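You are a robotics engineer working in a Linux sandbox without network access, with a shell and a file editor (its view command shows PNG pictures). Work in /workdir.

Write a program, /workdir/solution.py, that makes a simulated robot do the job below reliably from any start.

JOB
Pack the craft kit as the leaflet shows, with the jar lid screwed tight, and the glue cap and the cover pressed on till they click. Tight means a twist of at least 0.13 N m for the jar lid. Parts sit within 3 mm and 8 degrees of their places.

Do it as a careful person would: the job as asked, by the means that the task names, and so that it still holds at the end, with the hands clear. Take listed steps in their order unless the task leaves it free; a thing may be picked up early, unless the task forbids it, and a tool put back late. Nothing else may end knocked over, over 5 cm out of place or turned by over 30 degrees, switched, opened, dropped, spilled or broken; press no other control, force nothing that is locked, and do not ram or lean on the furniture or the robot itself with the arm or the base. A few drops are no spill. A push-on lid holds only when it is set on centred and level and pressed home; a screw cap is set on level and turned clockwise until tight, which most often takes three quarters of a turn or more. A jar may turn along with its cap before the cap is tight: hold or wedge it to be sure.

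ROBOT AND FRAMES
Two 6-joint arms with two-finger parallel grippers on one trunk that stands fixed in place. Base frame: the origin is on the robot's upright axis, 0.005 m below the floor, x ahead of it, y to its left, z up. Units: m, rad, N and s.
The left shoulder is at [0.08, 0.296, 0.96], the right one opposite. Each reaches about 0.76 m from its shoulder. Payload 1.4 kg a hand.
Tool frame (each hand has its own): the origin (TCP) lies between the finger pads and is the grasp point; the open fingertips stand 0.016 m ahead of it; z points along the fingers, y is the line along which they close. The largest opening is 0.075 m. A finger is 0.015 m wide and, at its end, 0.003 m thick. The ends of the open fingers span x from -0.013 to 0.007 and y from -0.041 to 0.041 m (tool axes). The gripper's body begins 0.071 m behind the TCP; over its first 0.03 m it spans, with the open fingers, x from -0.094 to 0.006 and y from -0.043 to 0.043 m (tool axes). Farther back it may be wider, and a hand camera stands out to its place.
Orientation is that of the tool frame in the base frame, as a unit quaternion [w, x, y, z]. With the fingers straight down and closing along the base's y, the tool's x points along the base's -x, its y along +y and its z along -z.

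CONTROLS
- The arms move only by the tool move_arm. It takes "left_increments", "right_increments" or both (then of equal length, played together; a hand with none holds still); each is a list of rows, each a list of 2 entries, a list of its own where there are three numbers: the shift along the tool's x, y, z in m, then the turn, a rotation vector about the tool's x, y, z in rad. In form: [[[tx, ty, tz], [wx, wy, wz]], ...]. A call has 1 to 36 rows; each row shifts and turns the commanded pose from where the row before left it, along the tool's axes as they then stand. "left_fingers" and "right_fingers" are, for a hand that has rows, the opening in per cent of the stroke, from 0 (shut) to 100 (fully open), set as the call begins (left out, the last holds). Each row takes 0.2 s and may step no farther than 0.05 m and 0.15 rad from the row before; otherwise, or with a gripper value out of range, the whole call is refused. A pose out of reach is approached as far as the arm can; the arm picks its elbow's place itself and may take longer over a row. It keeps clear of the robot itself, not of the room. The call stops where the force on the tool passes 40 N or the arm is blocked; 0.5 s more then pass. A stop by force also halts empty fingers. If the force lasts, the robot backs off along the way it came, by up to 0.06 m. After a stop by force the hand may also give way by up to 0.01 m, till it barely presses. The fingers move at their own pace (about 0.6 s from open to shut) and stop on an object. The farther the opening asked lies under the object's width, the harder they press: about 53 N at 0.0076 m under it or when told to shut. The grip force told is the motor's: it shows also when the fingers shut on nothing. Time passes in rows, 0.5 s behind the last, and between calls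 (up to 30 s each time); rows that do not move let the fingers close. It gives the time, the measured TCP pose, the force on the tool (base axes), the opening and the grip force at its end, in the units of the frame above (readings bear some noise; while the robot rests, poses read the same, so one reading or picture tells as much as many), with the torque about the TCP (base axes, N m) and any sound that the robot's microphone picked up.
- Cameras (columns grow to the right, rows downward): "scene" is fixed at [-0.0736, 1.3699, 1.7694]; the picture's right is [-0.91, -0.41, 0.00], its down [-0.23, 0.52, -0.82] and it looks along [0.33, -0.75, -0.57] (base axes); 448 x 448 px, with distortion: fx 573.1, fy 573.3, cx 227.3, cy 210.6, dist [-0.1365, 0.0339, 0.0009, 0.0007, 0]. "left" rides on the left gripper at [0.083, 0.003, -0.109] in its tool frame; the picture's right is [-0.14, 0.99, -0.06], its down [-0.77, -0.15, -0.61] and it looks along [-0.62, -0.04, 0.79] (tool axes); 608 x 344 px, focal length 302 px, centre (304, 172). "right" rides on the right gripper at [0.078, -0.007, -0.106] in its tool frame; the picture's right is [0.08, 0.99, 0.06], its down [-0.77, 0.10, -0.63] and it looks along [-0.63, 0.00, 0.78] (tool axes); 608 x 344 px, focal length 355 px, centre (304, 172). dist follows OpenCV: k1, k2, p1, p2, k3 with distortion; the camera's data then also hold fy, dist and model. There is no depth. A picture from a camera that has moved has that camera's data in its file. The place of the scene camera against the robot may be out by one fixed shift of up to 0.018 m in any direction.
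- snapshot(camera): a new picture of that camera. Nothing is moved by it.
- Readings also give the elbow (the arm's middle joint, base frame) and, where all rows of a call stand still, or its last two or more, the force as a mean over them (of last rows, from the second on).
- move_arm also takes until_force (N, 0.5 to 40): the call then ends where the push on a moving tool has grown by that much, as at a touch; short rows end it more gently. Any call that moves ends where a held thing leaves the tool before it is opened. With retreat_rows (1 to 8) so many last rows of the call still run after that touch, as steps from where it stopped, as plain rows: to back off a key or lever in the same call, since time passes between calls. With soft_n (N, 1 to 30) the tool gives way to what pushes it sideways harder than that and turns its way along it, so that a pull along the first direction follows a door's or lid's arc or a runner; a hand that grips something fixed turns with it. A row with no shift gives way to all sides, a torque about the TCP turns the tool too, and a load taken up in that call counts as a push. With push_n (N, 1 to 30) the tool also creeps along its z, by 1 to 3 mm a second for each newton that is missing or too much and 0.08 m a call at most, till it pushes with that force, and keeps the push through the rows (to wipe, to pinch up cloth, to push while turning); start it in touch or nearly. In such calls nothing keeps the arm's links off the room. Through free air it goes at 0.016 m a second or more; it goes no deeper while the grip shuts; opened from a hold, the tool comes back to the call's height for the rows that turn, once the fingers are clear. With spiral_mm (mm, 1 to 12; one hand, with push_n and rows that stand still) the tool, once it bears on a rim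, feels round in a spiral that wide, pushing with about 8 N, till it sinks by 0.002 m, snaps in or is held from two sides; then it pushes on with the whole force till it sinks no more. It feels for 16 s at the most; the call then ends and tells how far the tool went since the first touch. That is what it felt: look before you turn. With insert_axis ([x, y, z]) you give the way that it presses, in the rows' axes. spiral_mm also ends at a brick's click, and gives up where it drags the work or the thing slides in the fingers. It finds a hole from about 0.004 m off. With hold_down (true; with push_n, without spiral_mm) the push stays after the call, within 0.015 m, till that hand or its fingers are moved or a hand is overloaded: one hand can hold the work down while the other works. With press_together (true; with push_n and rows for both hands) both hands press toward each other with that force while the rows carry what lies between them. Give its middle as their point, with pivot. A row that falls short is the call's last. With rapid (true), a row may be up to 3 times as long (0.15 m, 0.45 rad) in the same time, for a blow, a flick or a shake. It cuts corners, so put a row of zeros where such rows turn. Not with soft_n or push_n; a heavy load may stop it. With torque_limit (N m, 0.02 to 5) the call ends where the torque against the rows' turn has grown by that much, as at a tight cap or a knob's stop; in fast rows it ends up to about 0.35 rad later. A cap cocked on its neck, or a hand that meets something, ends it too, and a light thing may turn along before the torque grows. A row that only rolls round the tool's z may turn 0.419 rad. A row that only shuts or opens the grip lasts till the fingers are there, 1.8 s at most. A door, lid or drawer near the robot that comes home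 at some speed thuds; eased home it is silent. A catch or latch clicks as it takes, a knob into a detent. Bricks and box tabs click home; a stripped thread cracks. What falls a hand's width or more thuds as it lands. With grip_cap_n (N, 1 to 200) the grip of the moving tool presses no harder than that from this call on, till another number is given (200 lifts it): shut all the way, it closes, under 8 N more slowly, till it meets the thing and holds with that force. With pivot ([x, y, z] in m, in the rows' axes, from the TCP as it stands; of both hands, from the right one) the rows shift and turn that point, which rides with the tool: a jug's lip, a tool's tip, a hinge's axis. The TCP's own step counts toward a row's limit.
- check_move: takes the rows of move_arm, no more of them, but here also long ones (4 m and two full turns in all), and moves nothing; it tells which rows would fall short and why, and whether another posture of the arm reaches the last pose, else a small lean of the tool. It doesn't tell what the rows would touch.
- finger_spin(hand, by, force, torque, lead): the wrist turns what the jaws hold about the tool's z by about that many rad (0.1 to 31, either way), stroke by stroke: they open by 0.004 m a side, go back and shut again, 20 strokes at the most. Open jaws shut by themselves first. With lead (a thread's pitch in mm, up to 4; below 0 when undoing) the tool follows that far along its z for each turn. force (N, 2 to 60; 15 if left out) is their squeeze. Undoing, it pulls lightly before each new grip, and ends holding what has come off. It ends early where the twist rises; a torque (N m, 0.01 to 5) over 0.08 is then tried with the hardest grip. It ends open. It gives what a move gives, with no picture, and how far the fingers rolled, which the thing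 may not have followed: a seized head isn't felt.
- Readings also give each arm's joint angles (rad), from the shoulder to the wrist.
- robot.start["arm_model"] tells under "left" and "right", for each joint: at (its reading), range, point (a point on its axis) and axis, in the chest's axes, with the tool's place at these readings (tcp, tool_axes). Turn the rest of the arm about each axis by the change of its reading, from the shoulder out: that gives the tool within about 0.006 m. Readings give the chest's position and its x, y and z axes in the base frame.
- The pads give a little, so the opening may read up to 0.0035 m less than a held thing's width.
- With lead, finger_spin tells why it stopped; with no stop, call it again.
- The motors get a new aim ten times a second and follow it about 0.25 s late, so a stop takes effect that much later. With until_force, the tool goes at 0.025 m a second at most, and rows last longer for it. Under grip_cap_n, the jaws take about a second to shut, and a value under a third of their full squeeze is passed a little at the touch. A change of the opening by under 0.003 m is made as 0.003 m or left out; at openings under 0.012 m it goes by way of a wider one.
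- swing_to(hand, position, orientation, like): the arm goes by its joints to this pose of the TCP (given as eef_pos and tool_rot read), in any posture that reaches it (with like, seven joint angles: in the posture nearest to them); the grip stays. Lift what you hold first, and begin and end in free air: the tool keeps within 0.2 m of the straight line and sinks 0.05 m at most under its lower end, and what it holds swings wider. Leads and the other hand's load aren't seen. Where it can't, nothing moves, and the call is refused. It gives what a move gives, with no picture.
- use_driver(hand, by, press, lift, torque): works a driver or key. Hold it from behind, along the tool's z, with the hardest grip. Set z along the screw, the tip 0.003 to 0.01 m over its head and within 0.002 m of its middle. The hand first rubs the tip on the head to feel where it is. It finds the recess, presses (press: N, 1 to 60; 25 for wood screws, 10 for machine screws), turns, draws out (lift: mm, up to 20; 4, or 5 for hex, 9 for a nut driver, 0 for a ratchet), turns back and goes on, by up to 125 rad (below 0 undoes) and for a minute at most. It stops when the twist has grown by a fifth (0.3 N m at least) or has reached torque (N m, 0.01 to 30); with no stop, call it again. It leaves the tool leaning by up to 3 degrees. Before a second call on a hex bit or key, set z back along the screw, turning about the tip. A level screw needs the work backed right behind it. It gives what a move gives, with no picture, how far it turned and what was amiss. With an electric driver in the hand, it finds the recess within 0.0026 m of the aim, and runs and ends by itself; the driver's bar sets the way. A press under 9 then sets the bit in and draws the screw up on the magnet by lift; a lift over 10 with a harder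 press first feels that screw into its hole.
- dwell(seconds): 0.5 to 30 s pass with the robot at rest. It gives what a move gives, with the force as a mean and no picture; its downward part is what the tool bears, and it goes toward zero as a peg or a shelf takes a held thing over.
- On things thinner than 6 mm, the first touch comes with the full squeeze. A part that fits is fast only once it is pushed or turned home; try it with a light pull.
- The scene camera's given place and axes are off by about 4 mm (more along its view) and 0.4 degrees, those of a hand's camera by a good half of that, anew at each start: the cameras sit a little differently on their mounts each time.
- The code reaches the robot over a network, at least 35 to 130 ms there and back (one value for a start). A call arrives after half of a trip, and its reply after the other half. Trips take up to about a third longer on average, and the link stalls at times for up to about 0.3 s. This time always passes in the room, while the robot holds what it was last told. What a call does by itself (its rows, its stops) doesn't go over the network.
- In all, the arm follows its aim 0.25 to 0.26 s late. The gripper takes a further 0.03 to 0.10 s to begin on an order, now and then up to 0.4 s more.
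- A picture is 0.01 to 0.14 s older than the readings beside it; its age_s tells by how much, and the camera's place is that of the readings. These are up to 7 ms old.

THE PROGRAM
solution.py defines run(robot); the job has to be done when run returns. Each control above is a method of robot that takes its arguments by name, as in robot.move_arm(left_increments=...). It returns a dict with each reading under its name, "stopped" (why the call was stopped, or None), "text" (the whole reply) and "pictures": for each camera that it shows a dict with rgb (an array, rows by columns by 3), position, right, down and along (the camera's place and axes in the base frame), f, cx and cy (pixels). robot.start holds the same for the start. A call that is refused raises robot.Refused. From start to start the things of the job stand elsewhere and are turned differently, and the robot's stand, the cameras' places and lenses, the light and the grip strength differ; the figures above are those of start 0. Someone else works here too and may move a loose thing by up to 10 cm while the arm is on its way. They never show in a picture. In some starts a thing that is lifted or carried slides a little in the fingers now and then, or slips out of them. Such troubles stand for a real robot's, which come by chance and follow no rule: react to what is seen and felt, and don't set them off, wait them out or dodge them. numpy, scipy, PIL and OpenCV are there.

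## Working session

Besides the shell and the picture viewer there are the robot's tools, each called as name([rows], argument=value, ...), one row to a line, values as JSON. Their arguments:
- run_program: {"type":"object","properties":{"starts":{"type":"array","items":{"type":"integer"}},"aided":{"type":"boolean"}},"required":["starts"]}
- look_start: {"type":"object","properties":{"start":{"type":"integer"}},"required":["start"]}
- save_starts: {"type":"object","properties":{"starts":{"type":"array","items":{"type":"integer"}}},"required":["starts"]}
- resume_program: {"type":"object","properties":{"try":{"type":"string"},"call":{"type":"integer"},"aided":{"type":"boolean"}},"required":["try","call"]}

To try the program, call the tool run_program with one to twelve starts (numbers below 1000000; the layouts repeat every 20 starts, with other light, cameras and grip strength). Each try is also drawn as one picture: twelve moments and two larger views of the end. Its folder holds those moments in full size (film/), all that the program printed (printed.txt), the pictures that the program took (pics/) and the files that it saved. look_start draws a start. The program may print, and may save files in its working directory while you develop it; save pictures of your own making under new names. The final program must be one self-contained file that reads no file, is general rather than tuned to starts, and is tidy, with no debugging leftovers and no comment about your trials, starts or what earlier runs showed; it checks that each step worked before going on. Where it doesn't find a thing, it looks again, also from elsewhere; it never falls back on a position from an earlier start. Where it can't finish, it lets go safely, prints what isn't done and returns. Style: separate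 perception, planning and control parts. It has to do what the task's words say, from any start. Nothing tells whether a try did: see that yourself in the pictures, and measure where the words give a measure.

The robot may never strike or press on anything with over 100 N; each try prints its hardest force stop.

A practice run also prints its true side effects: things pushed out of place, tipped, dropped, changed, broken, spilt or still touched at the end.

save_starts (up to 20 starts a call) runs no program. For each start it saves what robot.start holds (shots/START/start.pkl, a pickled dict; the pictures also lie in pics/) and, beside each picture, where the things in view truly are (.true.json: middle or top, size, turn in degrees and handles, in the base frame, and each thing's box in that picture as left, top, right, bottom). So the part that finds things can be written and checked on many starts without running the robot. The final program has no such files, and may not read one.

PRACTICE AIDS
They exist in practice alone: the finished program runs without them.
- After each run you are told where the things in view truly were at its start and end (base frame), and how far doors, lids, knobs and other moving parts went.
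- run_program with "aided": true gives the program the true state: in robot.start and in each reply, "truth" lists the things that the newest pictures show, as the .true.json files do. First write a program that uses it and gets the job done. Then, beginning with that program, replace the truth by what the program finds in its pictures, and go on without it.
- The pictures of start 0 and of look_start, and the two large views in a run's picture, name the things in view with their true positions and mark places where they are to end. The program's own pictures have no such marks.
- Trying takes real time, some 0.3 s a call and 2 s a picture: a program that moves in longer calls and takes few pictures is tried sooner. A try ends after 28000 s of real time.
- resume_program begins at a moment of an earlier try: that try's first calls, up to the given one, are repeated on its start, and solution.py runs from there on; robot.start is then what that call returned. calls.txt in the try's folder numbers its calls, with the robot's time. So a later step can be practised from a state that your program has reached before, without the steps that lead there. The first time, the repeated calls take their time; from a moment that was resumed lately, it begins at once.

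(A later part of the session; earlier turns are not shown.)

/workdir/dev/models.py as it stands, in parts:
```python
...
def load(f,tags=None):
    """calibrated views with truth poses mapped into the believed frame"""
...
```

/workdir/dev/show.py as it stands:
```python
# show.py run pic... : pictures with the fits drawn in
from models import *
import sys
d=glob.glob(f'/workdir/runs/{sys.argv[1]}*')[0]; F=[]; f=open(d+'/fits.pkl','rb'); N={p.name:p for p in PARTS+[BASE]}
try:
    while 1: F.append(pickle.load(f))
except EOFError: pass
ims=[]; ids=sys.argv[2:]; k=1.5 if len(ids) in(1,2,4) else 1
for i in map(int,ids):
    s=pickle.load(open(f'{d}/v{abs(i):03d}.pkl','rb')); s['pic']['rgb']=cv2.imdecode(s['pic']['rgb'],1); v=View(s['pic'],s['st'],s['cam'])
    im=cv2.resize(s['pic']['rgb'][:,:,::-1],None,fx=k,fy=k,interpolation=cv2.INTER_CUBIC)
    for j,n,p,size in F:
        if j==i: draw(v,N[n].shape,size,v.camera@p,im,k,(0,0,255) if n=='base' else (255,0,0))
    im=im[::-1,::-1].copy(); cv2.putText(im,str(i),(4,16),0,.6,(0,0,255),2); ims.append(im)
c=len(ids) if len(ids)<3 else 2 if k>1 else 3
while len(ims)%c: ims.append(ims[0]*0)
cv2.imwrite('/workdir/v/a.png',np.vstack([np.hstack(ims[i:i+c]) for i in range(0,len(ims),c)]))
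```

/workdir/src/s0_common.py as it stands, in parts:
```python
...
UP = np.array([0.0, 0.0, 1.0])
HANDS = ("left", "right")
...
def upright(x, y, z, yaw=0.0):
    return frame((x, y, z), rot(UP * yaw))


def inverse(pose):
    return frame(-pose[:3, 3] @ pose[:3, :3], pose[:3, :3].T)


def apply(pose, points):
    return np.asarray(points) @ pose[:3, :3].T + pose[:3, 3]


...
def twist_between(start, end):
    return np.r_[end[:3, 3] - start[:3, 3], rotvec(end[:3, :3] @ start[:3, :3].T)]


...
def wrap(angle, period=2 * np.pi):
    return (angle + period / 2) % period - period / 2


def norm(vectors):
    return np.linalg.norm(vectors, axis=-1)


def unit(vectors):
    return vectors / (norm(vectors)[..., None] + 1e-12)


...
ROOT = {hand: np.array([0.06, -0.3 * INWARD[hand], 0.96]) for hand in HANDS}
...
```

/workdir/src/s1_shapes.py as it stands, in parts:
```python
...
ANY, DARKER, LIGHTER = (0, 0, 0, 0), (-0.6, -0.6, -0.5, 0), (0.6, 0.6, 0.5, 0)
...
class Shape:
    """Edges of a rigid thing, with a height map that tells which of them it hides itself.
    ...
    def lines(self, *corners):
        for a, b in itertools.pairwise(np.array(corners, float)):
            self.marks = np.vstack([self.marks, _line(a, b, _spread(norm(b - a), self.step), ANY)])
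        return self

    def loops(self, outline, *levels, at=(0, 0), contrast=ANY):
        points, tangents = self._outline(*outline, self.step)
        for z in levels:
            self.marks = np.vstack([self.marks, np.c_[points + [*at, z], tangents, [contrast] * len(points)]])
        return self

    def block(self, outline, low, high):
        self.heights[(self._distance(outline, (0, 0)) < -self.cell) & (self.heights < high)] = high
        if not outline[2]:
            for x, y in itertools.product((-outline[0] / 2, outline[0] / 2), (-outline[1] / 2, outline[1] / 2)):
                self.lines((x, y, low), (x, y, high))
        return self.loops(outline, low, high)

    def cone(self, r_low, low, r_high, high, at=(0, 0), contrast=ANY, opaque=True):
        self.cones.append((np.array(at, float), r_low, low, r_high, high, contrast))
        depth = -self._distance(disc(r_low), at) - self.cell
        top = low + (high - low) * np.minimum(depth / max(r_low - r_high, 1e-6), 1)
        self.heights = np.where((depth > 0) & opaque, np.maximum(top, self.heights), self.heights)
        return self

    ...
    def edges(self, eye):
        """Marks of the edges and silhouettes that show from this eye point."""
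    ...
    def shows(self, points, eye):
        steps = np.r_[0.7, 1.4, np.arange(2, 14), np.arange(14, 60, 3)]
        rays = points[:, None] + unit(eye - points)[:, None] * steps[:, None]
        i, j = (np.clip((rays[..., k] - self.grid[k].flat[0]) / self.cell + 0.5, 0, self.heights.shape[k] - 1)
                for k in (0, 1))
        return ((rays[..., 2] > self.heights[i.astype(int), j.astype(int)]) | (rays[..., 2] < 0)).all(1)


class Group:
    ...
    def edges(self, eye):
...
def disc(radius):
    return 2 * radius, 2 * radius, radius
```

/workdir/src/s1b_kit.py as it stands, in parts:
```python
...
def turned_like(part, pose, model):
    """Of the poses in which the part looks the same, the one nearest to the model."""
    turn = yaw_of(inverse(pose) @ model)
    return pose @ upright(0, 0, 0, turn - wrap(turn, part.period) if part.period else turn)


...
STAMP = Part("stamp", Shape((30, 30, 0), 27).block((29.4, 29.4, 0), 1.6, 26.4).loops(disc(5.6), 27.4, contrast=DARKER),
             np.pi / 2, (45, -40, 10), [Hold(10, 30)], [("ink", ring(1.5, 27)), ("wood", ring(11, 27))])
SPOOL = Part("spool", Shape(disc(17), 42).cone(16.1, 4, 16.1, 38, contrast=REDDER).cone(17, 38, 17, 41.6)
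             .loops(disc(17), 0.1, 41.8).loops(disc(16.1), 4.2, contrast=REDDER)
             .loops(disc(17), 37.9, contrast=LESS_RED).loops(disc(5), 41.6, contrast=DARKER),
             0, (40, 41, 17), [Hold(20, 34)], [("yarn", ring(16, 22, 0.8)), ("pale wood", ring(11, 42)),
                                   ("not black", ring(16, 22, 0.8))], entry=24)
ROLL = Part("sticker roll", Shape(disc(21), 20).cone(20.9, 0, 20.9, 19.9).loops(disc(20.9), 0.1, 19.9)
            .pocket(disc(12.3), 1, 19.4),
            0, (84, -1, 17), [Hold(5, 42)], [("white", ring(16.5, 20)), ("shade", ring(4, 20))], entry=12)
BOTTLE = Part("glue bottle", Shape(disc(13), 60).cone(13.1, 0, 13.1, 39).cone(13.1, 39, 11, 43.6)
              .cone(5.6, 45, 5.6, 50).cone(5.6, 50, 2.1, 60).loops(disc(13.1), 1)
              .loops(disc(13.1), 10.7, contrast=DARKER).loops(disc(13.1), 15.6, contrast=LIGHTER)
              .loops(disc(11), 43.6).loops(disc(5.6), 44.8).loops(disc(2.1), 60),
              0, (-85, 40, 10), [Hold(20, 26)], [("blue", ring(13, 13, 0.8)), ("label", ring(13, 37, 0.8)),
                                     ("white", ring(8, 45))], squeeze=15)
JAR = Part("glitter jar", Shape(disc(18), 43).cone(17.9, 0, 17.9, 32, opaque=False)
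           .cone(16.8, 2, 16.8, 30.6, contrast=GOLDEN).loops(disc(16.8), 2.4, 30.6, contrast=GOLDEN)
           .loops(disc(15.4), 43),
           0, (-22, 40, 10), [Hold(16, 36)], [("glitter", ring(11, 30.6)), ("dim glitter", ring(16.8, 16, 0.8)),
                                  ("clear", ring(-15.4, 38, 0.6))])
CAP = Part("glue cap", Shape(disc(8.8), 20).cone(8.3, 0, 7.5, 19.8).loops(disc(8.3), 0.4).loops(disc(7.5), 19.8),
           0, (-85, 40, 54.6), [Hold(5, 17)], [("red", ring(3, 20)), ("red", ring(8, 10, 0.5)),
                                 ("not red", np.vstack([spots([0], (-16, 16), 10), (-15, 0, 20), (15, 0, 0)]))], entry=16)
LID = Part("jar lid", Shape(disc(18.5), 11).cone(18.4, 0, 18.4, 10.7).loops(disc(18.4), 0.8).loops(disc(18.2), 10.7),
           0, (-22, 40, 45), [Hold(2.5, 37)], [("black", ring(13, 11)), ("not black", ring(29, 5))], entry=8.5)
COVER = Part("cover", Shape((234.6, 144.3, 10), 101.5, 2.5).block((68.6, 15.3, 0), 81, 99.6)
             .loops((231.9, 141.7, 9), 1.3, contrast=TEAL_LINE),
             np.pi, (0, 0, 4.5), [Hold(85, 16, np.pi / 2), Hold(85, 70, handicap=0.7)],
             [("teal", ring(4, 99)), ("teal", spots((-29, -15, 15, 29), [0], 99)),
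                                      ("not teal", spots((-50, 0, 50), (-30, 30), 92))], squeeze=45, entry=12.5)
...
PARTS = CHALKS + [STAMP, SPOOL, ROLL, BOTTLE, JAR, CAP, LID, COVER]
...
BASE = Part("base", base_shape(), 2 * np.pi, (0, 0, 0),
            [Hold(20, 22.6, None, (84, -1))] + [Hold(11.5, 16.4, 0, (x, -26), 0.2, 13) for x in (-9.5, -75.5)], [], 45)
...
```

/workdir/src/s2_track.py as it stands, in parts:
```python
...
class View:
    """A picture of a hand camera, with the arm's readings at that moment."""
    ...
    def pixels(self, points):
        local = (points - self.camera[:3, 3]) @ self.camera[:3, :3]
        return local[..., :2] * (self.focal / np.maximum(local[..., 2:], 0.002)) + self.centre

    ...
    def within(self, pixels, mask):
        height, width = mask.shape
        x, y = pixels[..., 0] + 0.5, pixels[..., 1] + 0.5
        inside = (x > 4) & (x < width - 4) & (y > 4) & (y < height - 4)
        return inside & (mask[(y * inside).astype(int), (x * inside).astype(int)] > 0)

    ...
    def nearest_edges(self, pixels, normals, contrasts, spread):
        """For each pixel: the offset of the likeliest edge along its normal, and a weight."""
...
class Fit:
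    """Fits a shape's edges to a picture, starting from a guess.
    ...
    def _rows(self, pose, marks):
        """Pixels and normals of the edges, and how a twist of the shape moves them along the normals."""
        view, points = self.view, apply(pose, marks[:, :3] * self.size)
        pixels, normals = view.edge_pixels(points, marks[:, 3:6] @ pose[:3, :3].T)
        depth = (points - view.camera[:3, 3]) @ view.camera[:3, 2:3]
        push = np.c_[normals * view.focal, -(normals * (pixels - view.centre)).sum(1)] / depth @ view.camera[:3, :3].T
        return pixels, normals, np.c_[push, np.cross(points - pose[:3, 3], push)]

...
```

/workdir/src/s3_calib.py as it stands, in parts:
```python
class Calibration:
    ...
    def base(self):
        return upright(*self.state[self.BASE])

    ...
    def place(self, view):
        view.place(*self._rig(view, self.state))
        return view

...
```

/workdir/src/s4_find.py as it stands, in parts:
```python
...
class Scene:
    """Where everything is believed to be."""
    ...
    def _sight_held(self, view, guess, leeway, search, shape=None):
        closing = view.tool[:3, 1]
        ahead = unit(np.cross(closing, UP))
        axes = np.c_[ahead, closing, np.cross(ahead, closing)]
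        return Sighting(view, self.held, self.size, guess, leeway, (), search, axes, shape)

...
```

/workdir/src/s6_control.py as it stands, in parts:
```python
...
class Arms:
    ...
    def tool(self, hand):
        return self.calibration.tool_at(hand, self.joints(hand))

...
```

```bash
cd /workdir/dev && cat models.py | head -40; cat > data.py <<'E'
# views of aided runs with the true poses of the parts (through the base fit)
from models import *
TN={STAMP:'stamp block',SPOOL:'yarn spool',ROLL:'sticker roll',BOTTLE:'glue bottle',JAR:'glitter jar',CAP:'bottle cap',LID:'jar lid',COVER:'kit cover',BASE:'kit base'}
N={p.name:p for p in PARTS+[BASE]}
def fits(d):
    F=[]; f=open(d+'/fits.pkl','rb')
    try:
        while 1: F.append(pickle.load(f))
    except EOFError: return F
def scene_of(st):
    sc=Scene(); C=sc.calibration
    C.state,C.covariance,C.mounts=st['state'].copy(),st['cov'].copy(),st['mounts']; sc.loose={N[n]:x for n,x in st['loose'].items()}; sc.seated={N[n]:x for n,x in st['seated'].items()}
    sc.base_found=True; sc.fast={N[n] for n in st['fast']}; sc.held=N.get(st['held']); sc.in_hand=st['in_hand']; return sc
def raw(d,i): return pickle.load(open(f'{d}/v{i:03d}.pkl','rb'))
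def get(d,i):
    s=raw(d,i); s['pic']['rgb']=cv2.imdecode(s['pic']['rgb'],1); v=View(s['pic'],s['st'],s['cam']); v.rgb=s['pic']['rgb']; v.id=i; v.truth=s['truth']
    sc=scene_of(s['state']); sc.calibration.place(v); return v,sc
def true_in_base(v,part,near):
    b=[t for t in v.truth if t['name']=='kit base']; ts=[t for t in v.truth if t['name']==TN.get(part,'chalk pastel')]
    if not b or not ts: return None,None
    b=b[0]; B=upright(*b['centre'][:2],(b['foot_top_z'][0]+b['centre'][2]-b['size'][2]/2)/2,np.radians(b['yaw']))
    P=[(inverse(B)@upright(*t['centre'][:2],(t['centre'][2]+sum(t['foot_top_z']))/3-t['size'][2]/2,np.radians(t['yaw'])),t) for t in ts]
    return min(P,key=lambda p:norm((p[0]-near)[:3,3]))
def rundirs(*pats): return [d for p in pats for d in sorted(glob.glob(f'/workdir/runs/{p}*'))]
E
cat > bias.py <<'E'
from data import *
import sys,collections
np.set_printoptions(suppress=True,precision=1,linewidth=200)
R=collections.defaultdict(list)
for d in rundirs(*sys.argv[1:]):
    for i,n,seen,size in fits(d):
        if n!='base' or not raw(d,i)['state']['held']: continue
        v,sc=get(d,i); base=v.camera@seen; part=sc.held; g=v.tool@sc.in_hand
        P,t=true_in_base(v,part,inverse(base)@g)
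        if P is None or norm(P[:2,3])>.13 or t['tilt']>1: continue
        T=turned_like(part,base@P,g); s=sc._sight_held(v,g,[.004,.002,.004,.008,.008,.02],0)
        mid=lambda X:apply(X,UP*part.shape.height*size/2)
        ray=unit(mid(T)-v.camera[:3,3]); side=v.tool[:3,1]; up=np.cross(ray,side); up*=np.sign(up[2]); A=np.c_[ray,side,up]
        R[part.name.split()[-1],d[-12:],part.name[:2]].append(np.r_[(mid(s.pose)-mid(T))@A*1000,(mid(g)-mid(T))@A*1000,s.quality*100,(size*240-[t for t in v.truth if t['name']=='kit base'][0]['size'][0])*1000])
for k in sorted(R): print(*k,len(R[k]),np.mean(R[k],0))
E
python bias.py 022 018
```

```text
# parametric shapes for bundle fitting (dev only)
import glob
for f_ in sorted(glob.glob('/workdir/src/s*.py')): exec(compile(open(f_).read(),f_,'exec'))
import pickle,glob
def base_shape_g(g):
    s=Shape((240,150,12.5),41,3.0).block((240,g['H'],g['rl']),0,g['zl']).block((g['dw'],g['dh'],g['rd']),g['zl'],g['zd'])
    rim=g['zd']-g['ch']
    for i in range(4):
        at=(g['s0']+i*g['sp'],g['sy']); s.pocket((g['sw'],g['sl'],0),g['zf'],rim,at).loops((g['kw'],g['kl'],0),g['zf'],at=at)
    s.pocket((g['qw'],g['qw'],0),g['zf'],rim,(g['qx'],g['qy']))
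    for k in 'jb': s.pocket(disc(g[k+'r']),g['zf'],rim,(g[k+'x'],g[k+'y']))
    for k in 'ph':
        at=(g[k+'x'],g[k+'y']); r=g[k+'r']; s.cone(r,g['zd'],r,g[k+'z'],at).loops(disc(r),g['zd'],g[k+'z'],at=at)
    return s
GB=dict(H=150,rl=12.5,zl=4.5,dw=226.4,dh=136.2,rd=6.5,zd=17,zf=10,s0=-92,sp=33,sy=-26,sw=16.6,sl=67.6,kw=12.2,kl=56.4,ch=1.2,qx=45,qy=-40,qw=31.6,jx=-22,jy=40,jr=18.8,bx=-85,by=40,br=13.8,px=40,py=41,pr=3.8,pz=40,hx=84,hy=-1,hr=11.3,hz=28.2)
def finger_shape(g,o):
    s=Shape(2,2,0,0,1,1.0)
    for sy in(-1,1):
        s.lines(*[(x,sy*(o*500+y),z) for x,y,z in[(g['ax'],0,-10),(g['bx'],0,g['tz']),(g['cx'],0,g['tz']),(g['cx'],g['dy'],g['tz']),(g['cx'],g['ey'],-12)]])
    return s
GF=dict(ax=-26.8,bx=-6.6,cx=5.3,dy=2.7,ey=7.8,tz=16)
def draw(v,shape,size,pose,im=None,k=2,col=(0,0,255),mask=None):
    if im is None: im=cv2.resize(v.image[:,:,::-1],None,fx=k,fy=k,interpolation=cv2.INTER_CUBIC).clip(0,255).astype(np.uint8)
    P=shape.edges(apply(inverse(pose),v.camera[:3,3])/size)[:,:3]; U=v.pixels(apply(pose,P*size))
    for u in U[v.within(U,v.free if mask is None else mask)]: cv2.circle(im,tuple(np.round(((u+.5)*k-.5)*16).astype(int)),10,col,-1,cv2.LINE_AA,4)
    return im
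def load(f,tags=None):
    """calibrated views with truth poses mapped into the believed frame"""
    S=pickle.load(open(f,'rb')); C=Calibration(); C.state,C.mounts=pickle.load(open('/workdir/dev/calib.pkl','rb'))[f]; V=[]
    t=[t for s in S for t in s['truth'] if t['name']=='kit base'][0]; G=C.base@inverse(upright(*t['centre'][:2],t['foot_top_z'][0],np.radians(t['yaw'])))
    for s in S:
        if s['cam']=='scene' or (tags and s['tag'] not in tags): continue
        v=C.place(View(s['pic'],s['st'],s['cam'])); v.tag=s['tag']
        v.truth=[(t['name'],G@upright(*t['centre'][:2],t['foot_top_z'][0],np.radians(t.get('yaw') or 0))) for t in s['truth']]
        for n,p in v.truth: p[2,3]=C.table
        V.append(v)
    return C,V
TN={'stamp block':STAMP,'yarn spool':SPOOL,'sticker roll':ROLL,'glue bottle':BOTTLE,'glitter jar':JAR,'bottle cap':CAP,'jar lid':LID,'kit cover':COVER,'kit base':BASE,'chalk pastel':CHALKS[0]}
bottle 022_start102 gl 3 [-0.2 -0.9  0.3 -0.5 -0.9  0.3 77.7 -1.1]
bottle 022_start103 gl 3 [-5.7  0.   3.  -5.4 -0.1  3.3 59.8 -1. ]
bottle 022_start106 gl 3 [ 0.   0.6  0.2 -0.9  0.6  0.9 78.9 -0.4]
cap 022_start102 gl 3 [ 0.3 -0.7  0.  -0.  -0.7 -0.  77.7 -1. ]
cap 022_start103 gl 5 [ 0.8 -0.5 -0.5  0.3 -0.5 -0.5 76.4 -1. ]
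cap 022_start106 gl 3 [-0.1 -0.2 -0.   0.  -0.1  0.1 69.7 -0.3]
chalk 022_start102 gr 4 [-1.2 -0.3 -0.1 -0.8 -0.5 -0.1 77.3 -1.4]
chalk 022_start102 or 3 [-2.  -0.3 -0.1 -1.   0.  -0.1 79.1 -1.3]
chalk 022_start102 pi 16 [-1.9 -0.1 -0.  -1.2 -0.1 -0.  80.6 -1.4]
chalk 022_start102 ye 4 [-1.6  0.  -0.3 -1.1 -0.1 -0.4 82.3 -1.2]
chalk 022_start103 gr 5 [-1.5  0.2 -0.3 -0.1 -0.2 -0.3 81.5 -1.1]
chalk 022_start103 or 3 [-1.5 -0.6 -0.2  0.  -0.8 -0.2 81.5 -1. ]
chalk 022_start103 pi 5 [-1.3  1.1 -0.1 -0.4  0.9 -0.1 81.1 -1.1]
chalk 022_start106 gr 4 [-1.   0.5  0.  -0.5  0.4  0.  81.8 -0. ]
chalk 022_start106 or 3 [-1.3  0.1  0.  -0.4 -0.3 -0.  82.4 -0. ]
chalk 022_start106 pi 3 [-1.2 -0.5 -0.3 -0.8 -0.9 -0.3 83.4  0. ]
chalk 022_start106 ye 4 [-1.4  0.4  0.1 -0.1  0.1  0.2 86.8 -0. ]
chalk 022_start108 gr 4 [-1.1 -0.4  0.4 -0.6 -0.2  0.4 74.5  0.9]
chalk 022_start108 or 4 [-1.4 -0.3 -0.1 -0.7 -0.3  0.  75.1  0.3]
chalk 022_start108 pi 2 [-2.   0.8 -0.1 -2.7  0.8  0.7 74.7  0.8]
chalk 022_start108 ye 26 [-20.   19.4  -1.9 -20.3  19.5  -1.7  75.6   1. ]
cover 022_start103 co 5 [ 0.7 -0.5  0.8 -2.5 -0.4  1.5 61.7 -1. ]
cover 022_start106 co 12 [-0.7  0.3  0.3 -0.9  0.4  0.3 53.3 -0.3]
jar 022_start102 gl 3 [-1.  -0.7 -0.5 -0.8 -0.8 -0.5 52.4 -1.1]
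jar 022_start103 gl 3 [-1.1  0.4 -0.8 -0.3  0.3 -0.7 50.1 -1. ]
jar 022_start106 gl 6 [-0.6 -0.1 -0.8 -0.7 -0.1 -0.8 59.6 -0.3]
lid 018_start106 ja 3 [-0.5  0.5 -0.4 -0.9  0.5 -0.3 77.2  0. ]
lid 022_start102 ja 6 [ 0.   0.3 -0.1 -0.6  0.3 -0.1 79.4 -1. ]
lid 022_start103 ja 4 [ 0.5 -0.1 -0.3  0.1 -0.  -0.2 81.7 -0.9]
lid 022_start106 ja 4 [ 0.2  0.9 -0.3 -0.2  0.9 -0.2 78.  -0.3]
roll 022_start102 st 4 [-0.2 -0.1  0.3  0.7  0.   0.4 77.4 -1.1]
roll 022_start103 st 3 [-0.4  0.7  0.3 -0.6  0.7  0.9 67.7 -0.9]
roll 022_start106 st 4 [-0.3  0.3  0.2  0.3  0.4  0.2 77.5 -0.5]
spool 022_start102 sp 3 [-0.  -0.2  0.2 -0.1 -0.3  0.3 71.6 -1.3]
spool 022_start103 sp 4 [-0.7  1.1 -0.1 -0.5  1.  -0.1 71.5 -1. ]
spool 022_start106 sp 4 [-0.9  0.8  0.1 -0.7  0.8  0.2 75.9 -0.4]
stamp 022_start102 st 4 [-3.1 -0.  -0.3 -2.2 -0.  -0.1 65.9 -1.3]
stamp 022_start103 st 5 [-1.9  0.3 -0.1 -1.7  0.  -0.2 63.3 -1.1]
stamp 022_start106 st 13 [-3.3  0.6 -0.3 -2.6  0.4 -0.5 71.9 -0.3]
```

```bash
cd /workdir/dev && cat > zoomp.py <<'E'
# zoomp.py run:pic:part ... : crops round a part, plain and with the model drawn at the logged fit
from data import *
import sys
ims=[]
for a in sys.argv[1:]:
    r,i,n=a.split(':'); d=rundirs(r)[0]; v,sc=get(d,int(i)); _,n,seen,size=[f for f in fits(d) if f[0]==int(i) and n in f[1]][-1]
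    P=v.camera@seen; U=v.pixels(apply(P,N[n].shape.hull*size)); c=(U.max(0)+U.min(0))/2; k=300/((U.max(0)-U.min(0)).max()*1.1)
    im=cv2.warpAffine(v.rgb[:,:,::-1],np.array([[k,0,150-k*c[0]],[0,k,150-k*c[1]]]),(300,300),flags=cv2.INTER_CUBIC); o=im.copy()
    E=N[n].shape.edges(apply(inverse(P),v.camera[:3,3])/size)[:,:3]; U=v.pixels(apply(P,E*size))
    for u in U[v.within(U,v.free)]: cv2.circle(o,tuple(np.round(((u-c)*k+150)*16).astype(int)),12,(0,255,0),-1,cv2.LINE_AA,4)
    ims.append(np.vstack([im[::-1,::-1],o[::-1,::-1]]))
cv2.imwrite('/workdir/v/a.png',np.hstack(ims))
E
for r in 102 106; do for p in stamp "glue cap" "grey chalk"; do sed -n "/MOVE.*$p seat/,/DONE/p" ../runs/022_start$r/log.txt | grep "fit.*$p" | awk '{printf $2" "}'; echo $r $p; done; done
```

```text
102 103 104 105 106 107 108 109 110 111 112 113 114 114 102 stamp
161 162 163 164 165 166 167 102 glue cap
64 65 66 67 68 69 70 71 71 102 grey chalk
58 59 60 61 62 63 64 65 66 67 68 69 70 71 72 73 74 75 76 77 78 78 106 stamp
112 113 114 115 116 117 118 106 glue cap
43 44 45 46 47 48 49 50 50 106 grey chalk
```

```bash
cd /workdir/dev && python zoomp.py 022_start102:103:stamp 022_start106:59:stamp 022_start106:62:stamp 022_start102:165:cap 022_start102:69:grey
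```

```text
(no output)
```

View /workdir/v/a.png

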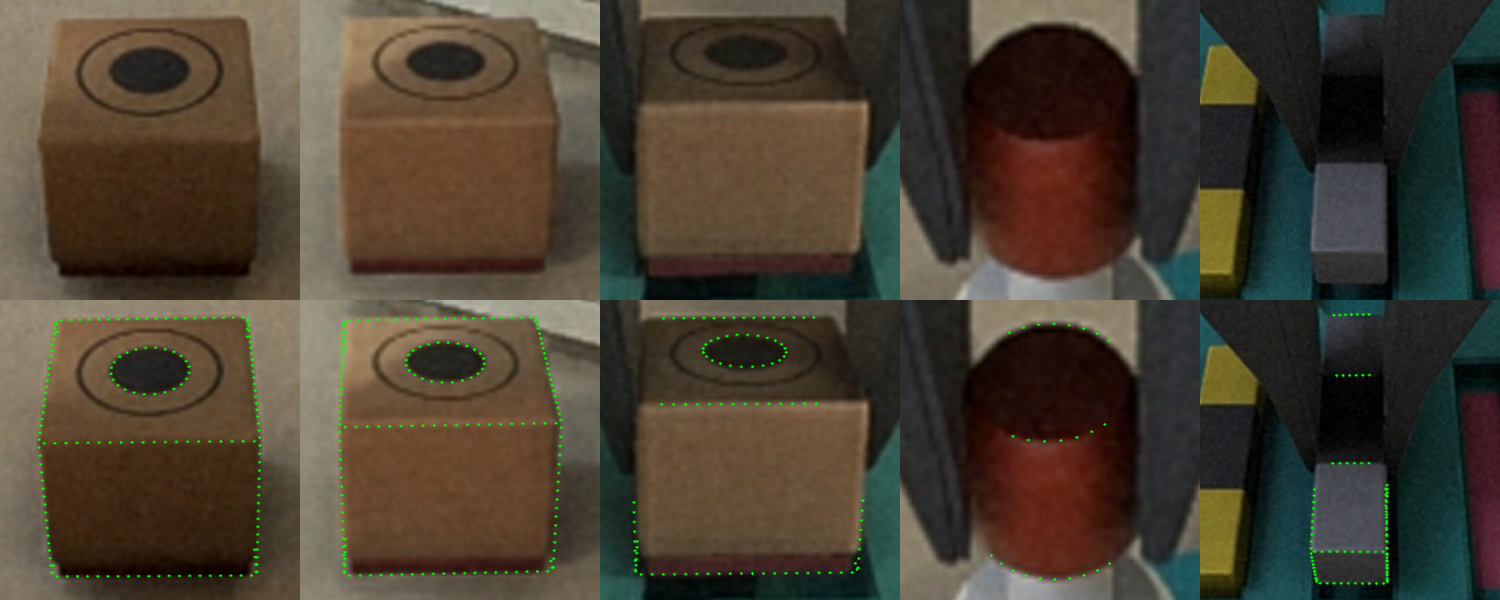

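```bash
cd /workdir/dev && cat > fit_q.py <<'E'
from data import *
import sys
np.set_printoptions(suppress=True,precision=2,linewidth=200)
DARK_LINE=(-.6,-.6,-.5,1)
def stamp(g): return Shape((30,30,0),27).block((g[0],g[0],0),g[1],g[2]).loops((g[3],g[3],0),g[4]).loops(disc(g[5]),g[7],contrast=DARKER).loops(disc(g[6]),g[7],contrast=DARK_LINE)
def chalk_(g):
    s=Shape((15,66,0),15).block((g[0],g[1],0),g[2],g[3])
    for y in(-g[4],g[4]): s.lines((-g[5],y,1),(-g[5],y,g[6]),(g[5],y,g[6]),(g[5],y,1))
    return s
def cap(g): return Shape(disc(8.8),20).cone(g[0],0,g[1],19.8).loops(disc(g[0]),g[2]).loops(disc(g[1]),g[3])
M={'stamp':(stamp,[29.6,3.4,26.6,28,0,5.6,10.6,27.3]),'chalk':(chalk_,[14.7,65.5,.7,14.7,12.3,7.6,15]),'cap':(cap,[8.3,7.5,.4,19.8])}
for name in sys.argv[1:]:
    mk,g=M[name]; g=np.array(g,float); D=[]
    for d in rundirs('022'):
        F=fits(d); B={f[0]:f for f in F if f[1]=='base'}; last=None
        for i,n,seen,size in F:
            if name in n and i in B and norm(seen[:3,3])<.24 and (last is None or norm((last-seen)[:3,3])>.001):
                v,sc=get(d,i); base=v.camera@B[i][2]; P,t=true_in_base(v,N[n],inverse(B[i][2])@seen)
                if P is None or norm(P[:2,3])>.2 or t['tilt']>1: continue
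                k=B[i][3]/([t for t in v.truth if t['name']=='kit base'][0]['size'][0]/240); P[:3,3]*=k
                if norm((base@P-v.camera@seen)[:3,3])<.006: D.append((v,base@P,B[i][3])); last=seen
    for it in range(4):
        H=np.eye(len(g))/.4**2; b=np.zeros(len(g)); Q=[]; S=mk(g); Ss=[mk(g+e) for e in np.eye(len(g))*1e-3]
        for v,T,size in D:
            f=Fit(v,S,size,T,[.0005]*3+[.008]*3,search=4)
            if f.quality<.5: continue
            eye=apply(inverse(f.pose),v.camera[:3,3])/size; keep=S.shows(S.marks[:,:3],eye)&v.within(v.pixels(apply(f.pose,S.marks[:,:3]*size)),f.mask)
            px,nm,rows=f._rows(f.pose,S.marks[keep]); off,w=v.nearest_edges(px,nm,S.marks[keep,6:],1.2)
            J=np.array([((v.pixels(apply(f.pose,s.marks[keep,:3]*size))-px)*nm).sum(1)/1e-3 if len(s.marks)==len(S.marks) else 0*off for s in Ss]).T
            A=(rows.T*w)@rows+f.stiffness; C=(J.T*w)@rows; H+=(J.T*w)@J-C@np.linalg.solve(A,C.T); b+=(J.T*w)@off-C@np.linalg.solve(A,(rows.T*w)@off+f.stiffness@twist_between(f.pose,T)); Q.append(f.quality)
        g=g+np.linalg.solve(H,b); print(name,len(Q),round(np.mean(Q),3),g)
E
python fit_q.py stamp chalk cap
```

```text
stamp 15 0.693 [29.75  3.9  26.7  28.    0.    5.66 10.18 27.44]
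stamp 15 0.737 [29.85  4.21 26.71 28.    0.    5.66 10.14 27.48]
stamp 15 0.74 [29.89  4.35 26.71 28.    0.    5.66 10.14 27.53]
stamp 15 0.743 [29.9   4.41 26.72 28.    0.    5.66 10.13 27.55]
chalk 70 0.751 [14.96 65.79  0.61 14.6  12.27  7.61 15.15]
chalk 70 0.77 [15.02 65.84  0.63 14.57 12.27  7.61 15.15]
chalk 70 0.773 [15.02 65.86  0.64 14.58 12.28  7.56 15.14]
chalk 70 0.773 [15.02 65.87  0.65 14.57 12.27  7.55 15.14]
cap 8 0.735 [ 8.25  7.48  0.24 19.49]
cap 8 0.733 [ 8.27  7.49  0.11 19.35]
cap 8 0.737 [ 8.26  7.52  0.03 19.25]
cap 8 0.699 [ 8.26  7.5   0.   19.12]
```

```bash
cd /workdir/dev && python show.py 022_start102 -10 -11 -12 -13 -14 -17 && cp ../v/a.png ../v/b.png && python show.py 022_start106 148 149
```

```text
(no output)
```

View /workdir/v/b.png

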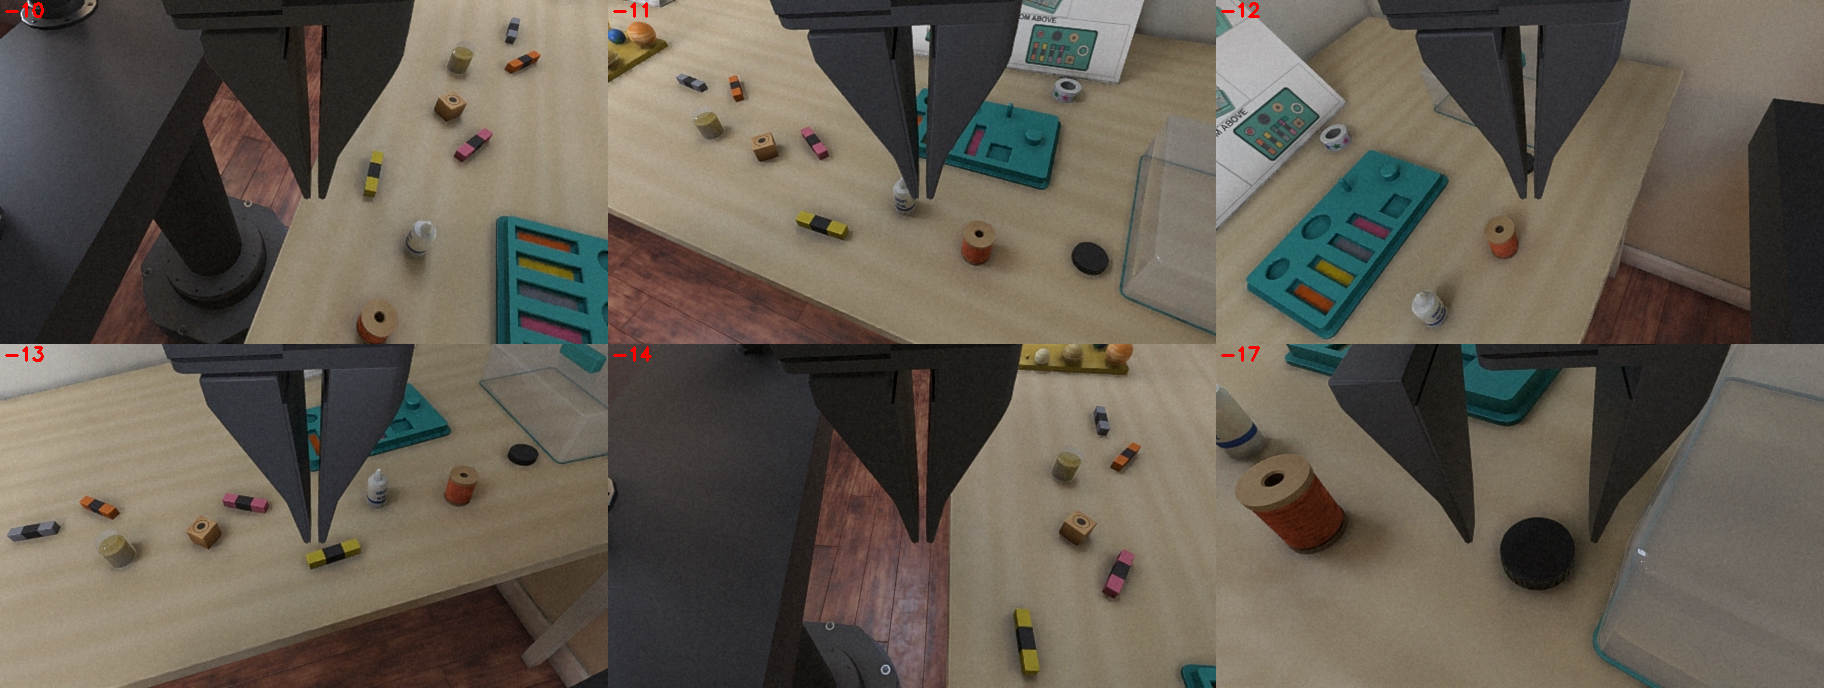

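View /workdir/v/a.png

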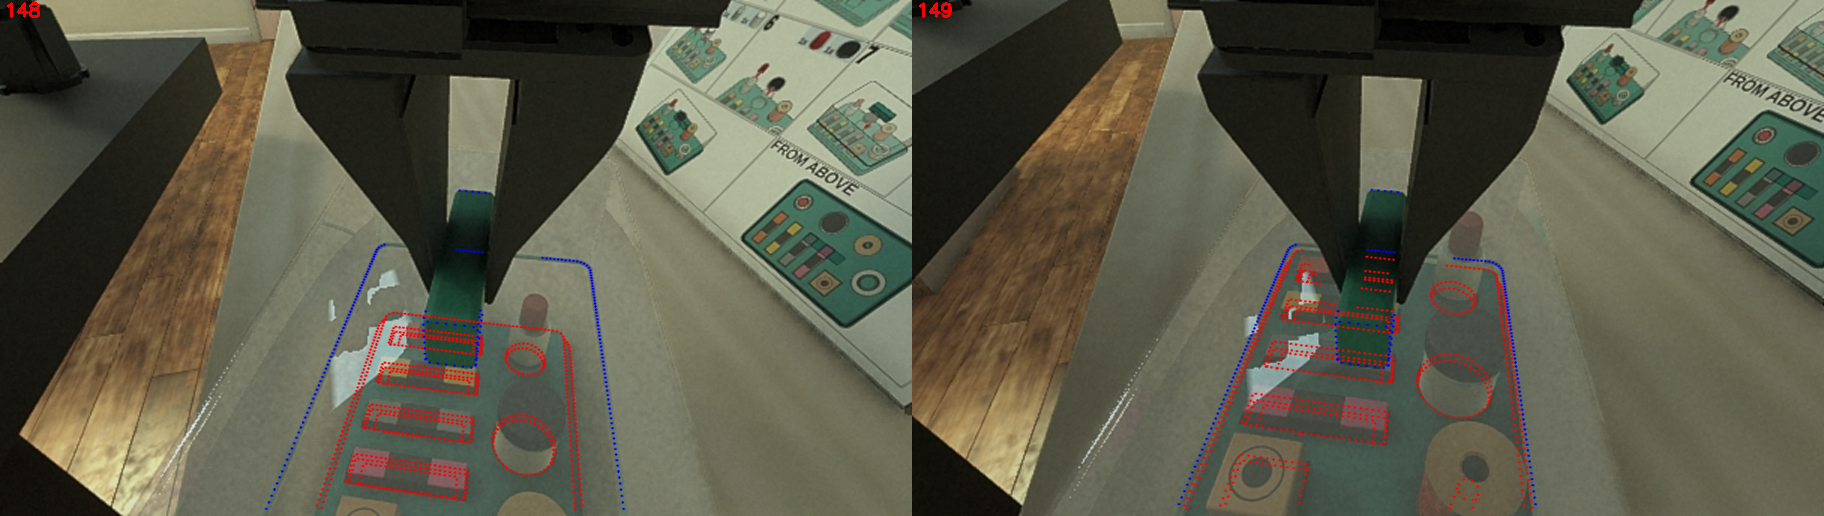

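```bash
cd /workdir && W=130 dev/lg 022_start103 "MOVE @141" "MOVE|yellow|move" | head -24; cd dev; python - <<'E'
from data import *
d=rundirs('022_start103')[0]
for i in range(44,56):
    s=raw(d,i); t=[t for t in s['truth'] if t['name']=='chalk pastel' and t['centre'][0]>.7]
    if t: print(i,t[0]['centre'],t[0]['yaw'],t[0]['tilt'],np.round(s['st']['left_joint angles'],2))
E
```

```text
MOVE @141 yellow chalk drag left lean55 wNone cost5.4 [763.6 256.8] [683.8 261.7] cpu51
  #142 move l n15 t268.7 [758.9 222.1 803.4] F [ 1.4  0.1 -0.1] Mz -0.01 o 0.0  
    fit 47 yellow chalk q0.78 c0.83 sh0.97 n222 [ 2.8  4.2 -4.8  0.1 -0.1  0.5]
  #144 move l n9 t271.4 [765.6 224.8 775.2] F [-9.1  1.6  2.9] Mz -0.01 o 0.0  
  #145 move l n2 t272.4 [762.1 222.7 775.4] F [ 7.4 -1.5 -0.3] Mz 0.02 o 0.0  
  #146 move l n5 t274.1 [761.5 222.3 772.5] F [-4.6  1.7  6.2] Mz -0.02 o 0.0  
  #147 move l n19 t278.5 [671.7 230.9 756.5] F [ 5.7 -0.2 -2.1] Mz -0.02 o 0.0  
  #148 move l n9 t281.0 [669.4 231.3 792.3] F [ 3.4  0.5 -1.3] Mz -0.02 o 0.0  
    fit 48 yellow chalk q0.26 c0.00 sh1.00 n228 [ 5.   4.6  1.3 -0.  -0.   0.8]
 FIND {'yellow chalk': [764.0, 259.0]}
MOVE @149 yellow chalk drag left lean55 wNone cost5.4 [764.  259.5] [684.1 264.1] cpu52
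  #150 move l n8 t283.9 [758.2 220.8 798.8] F [-8.6  1.2  1.2] Mz 0.02 o 0.0  
    fit 49 yellow chalk q0.80 c0.72 sh1.00 n227 [ 3.   1.5 -0.4  0.  -0.1  0.5]
  #152 move l n9 t286.6 [764.  223.7 775.5] F [-8.3  1.8  3.5] Mz -0.05 o 0.0  
  #153 move l n2 t287.7 [763.8 222.3 775.5] F [-6.9  2.2  2.4] Mz 0.04 o 0.0  
  #154 move l n2 t288.8 [765.  223.8 776.1] F [ 8.7 -1.7 -0.1] Mz -0.01 o 0.0  
  #155 move l n2 t289.8 [763.9 222.3 775.4] F [-6.6  0.9  2.2] Mz -0.01 o 0.0  
  #156 move l n5 t291.5 [763.6 222.  773.6] F [ 2.8 -0.7  5.3] Mz -0.02 o 0.0  
  #157 move l n19 t295.9 [675.2 232.4 756.4] F [ 4.3 -1.3 -1.9] Mz -0.05 o 0.0  
  #158 move l n9 t298.4 [673.3 231.9 793.8] F [-0.8  0.9 -2.4] Mz -0.02 o 0.0  
    fit 50 yellow chalk q0.34 c0.00 sh1.00 n228 [10.7 -2.4  3.1  0.  -0.   1.3]
 FIND {'yellow chalk': [750.0, 260.0]}
MOVE @159 yellow chalk relay left lean49 w66 cost3.5 [750.4 260.4] [575. 200.] cpu53
  #160 move l n11 t302.0 [733.4 230.2 787.2] F [ 1.6 -0.6  1. ] Mz 0.01 o 0.0749  
44 [0.772, 0.232, 0.738] 174.0 0 [0.41 0.57 0.   1.96 0.46 1.62 0.34]
45 [0.772, 0.232, 0.738] 174.0 0 [0.41 0.59 0.   1.96 0.44 1.62 0.33]
46 [0.772, 0.232, 0.738] 174.0 0 [0.41 0.53 0.   1.95 0.5  1.62 0.33]
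47 [0.772, 0.232, 0.738] 174.0 0 [ 0.2   1.37  0.    0.65  0.12  1.79 -0.65]
48 [0.772, 0.233, 0.738] 174.0 0 [ 0.21  0.99  0.    1.43 -0.2   1.79 -0.62]
49 [0.772, 0.233, 0.738] 174.0 0 [ 0.2   1.37  0.    0.67  0.09  1.78 -0.65]
50 [0.759, 0.234, 0.738] -6.0 90 [ 0.21  1.    0.    1.42 -0.22  1.8  -0.63]
51 [0.759, 0.234, 0.738] -6.0 90 [0.11 1.26 0.   0.83 0.13 1.58 0.  ]
52 [0.759, 0.234, 0.738] -6.0 90 [0.1  1.31 0.   0.77 0.14 1.59 0.01]
53 [0.76, 0.239, 0.738] -6.0 90 [0.1  1.46 0.   0.54 0.22 1.59 0.01]
```

```bash
cd /workdir/dev && cat t_plan.py; python - <<'E'
from models import *
L=pickle.load(open('layouts.pkl','rb'))
for k in sorted(L) if isinstance(L,dict) else range(20):
    T=L[k]; o=[]
    for t in T:
        if t['name'] in TN:
            h=min(HANDS,key=lambda h:norm(np.array(t['centre'][:2])-ROOT[h][:2])); v=np.array(t['centre'][:2])-ROOT[h][:2]; r=norm(v)
            if r>(.58 if 'cover' in t['name'] else .655): o.append(f"{t['name']} {r:.3f} a{np.degrees(wrap(np.radians(t['yaw'])-np.arctan2(v[1],v[0]),np.pi)):.0f}")
    print(k,o,[np.round(t['centre'][:2],2).tolist() for t in T if t['name']=='kit cover'])
E
```

```text
from models import *
import sys,time
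L=pickle.load(open('/workdir/dev/layouts.pkl','rb'))
def setup(k,seed=0):
    D=L[k]; sc=Scene(); C=sc.calibration; b=D['kit base']; z=b['foot_top_z'][0]; rng=np.random.default_rng(seed*20+k)
    if seed: C.state[:30]+=rng.normal(size=30)*np.sqrt(np.diag(C.covariance))[:30]*np.r_[([.8]*6+[.1]*6)*2,[.5]*6]
    C.state[C.BASE]=*b['centre'][:2],z,np.radians(b['yaw']); C.state[C.SCALE]=b['size'][0]/.24; o=rng.permutation(4)
    for n,t in D.items():
        p=CHALKS[o[int(n[5])]] if n.startswith('chalk') else TN.get(n)
        if p and p is not BASE: sc.loose[p]=upright(*t['centre'][:2],z,np.radians(t.get('yaw') or 0))
    sp=Space(sc); sp.learn(); return sc,sp,Planner(sc,sp)
def sim(k,seed):
    sc,sp,pl=setup(k,seed); C=sc.calibration; t0=time.time(); out=[]; Q={h:parked(h) for h in HANDS}
    def do(m):
        a,b=m.start@m.grasp,m.goal@m.grasp; sh=0
        if m.hold:
            _,sh=sp.route(m.hand,Q[m.hand],C.joints_for(m.hand,moved(a,pl.standoff(m.part,m.hold,a))),pl.opening(m.hold))
            if m.part is not BASE:
                sc.loose.pop(m.part); up=UP*(0.075 if m.part is COVER and m.final else .035)
                sh=max(sh,sp.route(m.hand,C.joints_for(m.hand,moved(a,UP*.035)),C.joints_for(m.hand,moved(b,up)),m.hold.width*sc.size,sc.hull(m.part,inverse(m.grasp)))[1])
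        for h in HANDS: Q[h]=parked(h)
        Q[m.hand]=C.joints_for(m.hand,moved(b,UP*.04))
        out.append(f"{''.join(w[:2] for w in m.part.name.split())}{'!' if m.final else '>' if m.hold else '~'}{m.hand[0]}{np.arccos(min(1,-m.grasp[2,2]))*57:.0f}{'e' if m.hold and m.hold.width>60 else ''}"+(f":{m.cost:.0f}" if m.cost>2.5 else '')+(f"[{sh*1000:.0f}]" if sh>.004 else ''))
        if m.part is BASE: C.loosen_base(0,m.goal)
        elif m.final: sc.seated.append(m.part)
        else: sc.loose[m.part]=m.goal
    g=pl.base_goal()
    if g is None: print(k,'no goal'); return
    out.append(str(np.round(twist_between(C.base,g)[[0,1,5]],2)))
    for i in range(12):
        if norm(twist_between(C.base,g))<.01: break
        m=pl.toward_base_goal(g)
        if not m: out.append('FAIL base'); break
        do(m)
    for p in PARTS:
        for i in range(6):
            m=pl.toward_seat(p)
            if m: do(m)
            if not m or m.final: break
        if p not in sc.seated: out.append('FAIL '+p.name)
    print(k,f'{time.time()-t0:.0f}s',len(out)-1,' '.join(out),flush=True)
if __name__=='__main__':
    for k in eval(sys.argv[1]): sim(k%20,k//20)Traceback (most recent call last):
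  File "<stdin>", line 6, in <module>
TypeError: string indices must be integers, not 'str'
```

```bash
cd /workdir/dev && python - <<'E'
from models import *
L=pickle.load(open('layouts.pkl','rb'))
for k in range(20):
    T=list(L[k].values()); o=[]
    for t in T:
        if t['name'] in TN:
            h=min(HANDS,key=lambda h:norm(np.array(t['centre'][:2])-ROOT[h][:2])); v=np.array(t['centre'][:2])-ROOT[h][:2]; r=norm(v)
            if r>(.5 if 'cover' in t['name'] else .655): o.append(f"{t['name'].split()[-1]} {r:.3f} a{np.degrees(wrap(np.radians(t['yaw'])-np.arctan2(v[1],v[0]),np.pi)):.0f}")
    print(k,', '.join(o),[np.round(t['centre'][:2],2).tolist() for t in T if t['name']=='kit cover'])
E
cat lay.py | head -5; python lay.py >/dev/null 2>&1; grep imwrite lay.py
```

```text
0 lid 0.739 a25 [[0.55, -0.22]]
1 cover 0.529 a-83 [[0.58, -0.21]]
2 roll 0.657 a-67, cap 0.658 a66 [[0.48, -0.51]]
3 pastel 0.715 a-1, cover 0.500 a-0 [[0.55, -0.41]]
4 cover 0.573 a-66 [[0.63, -0.26]]
5 cover 0.542 a45 [[0.6, -0.32]]
6 cover 0.504 a-40 [[0.56, -0.3]]
7 cover 0.707 a-57 [[0.77, -0.32]]
8 cover 0.539 a-43 [[0.6, -0.36]]
9 pastel 0.656 a34, cover 0.546 a-46 [[0.6, -0.27]]
10 cover 0.574 a69 [[0.62, -0.41]]
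11 pastel 0.675 a58, cover 0.503 a9 [[0.53, -0.47]]
12  [[0.5, -0.45]]
13 jar 0.673 a-34 [[0.46, -0.48]]
14 pastel 0.666 a20, lid 0.711 a-25, cover 0.624 a-70 [[0.68, -0.29]]
15  [[0.46, -0.3]]
16 jar 0.660 a26 [[0.5, -0.27]]
17  [[0.39, -0.45]]
18 pastel 0.709 a60, cover 0.703 a-3 [[0.75, -0.15]]
19  [[0.52, -0.21]]
from models import *
import json
L={}
for k in range(20):
    T=[]
cv2.imwrite('/workdir/v/a.png',np.vstack([np.hstack(ims[i:i+5]) for i in range(0,20,5)]))
```

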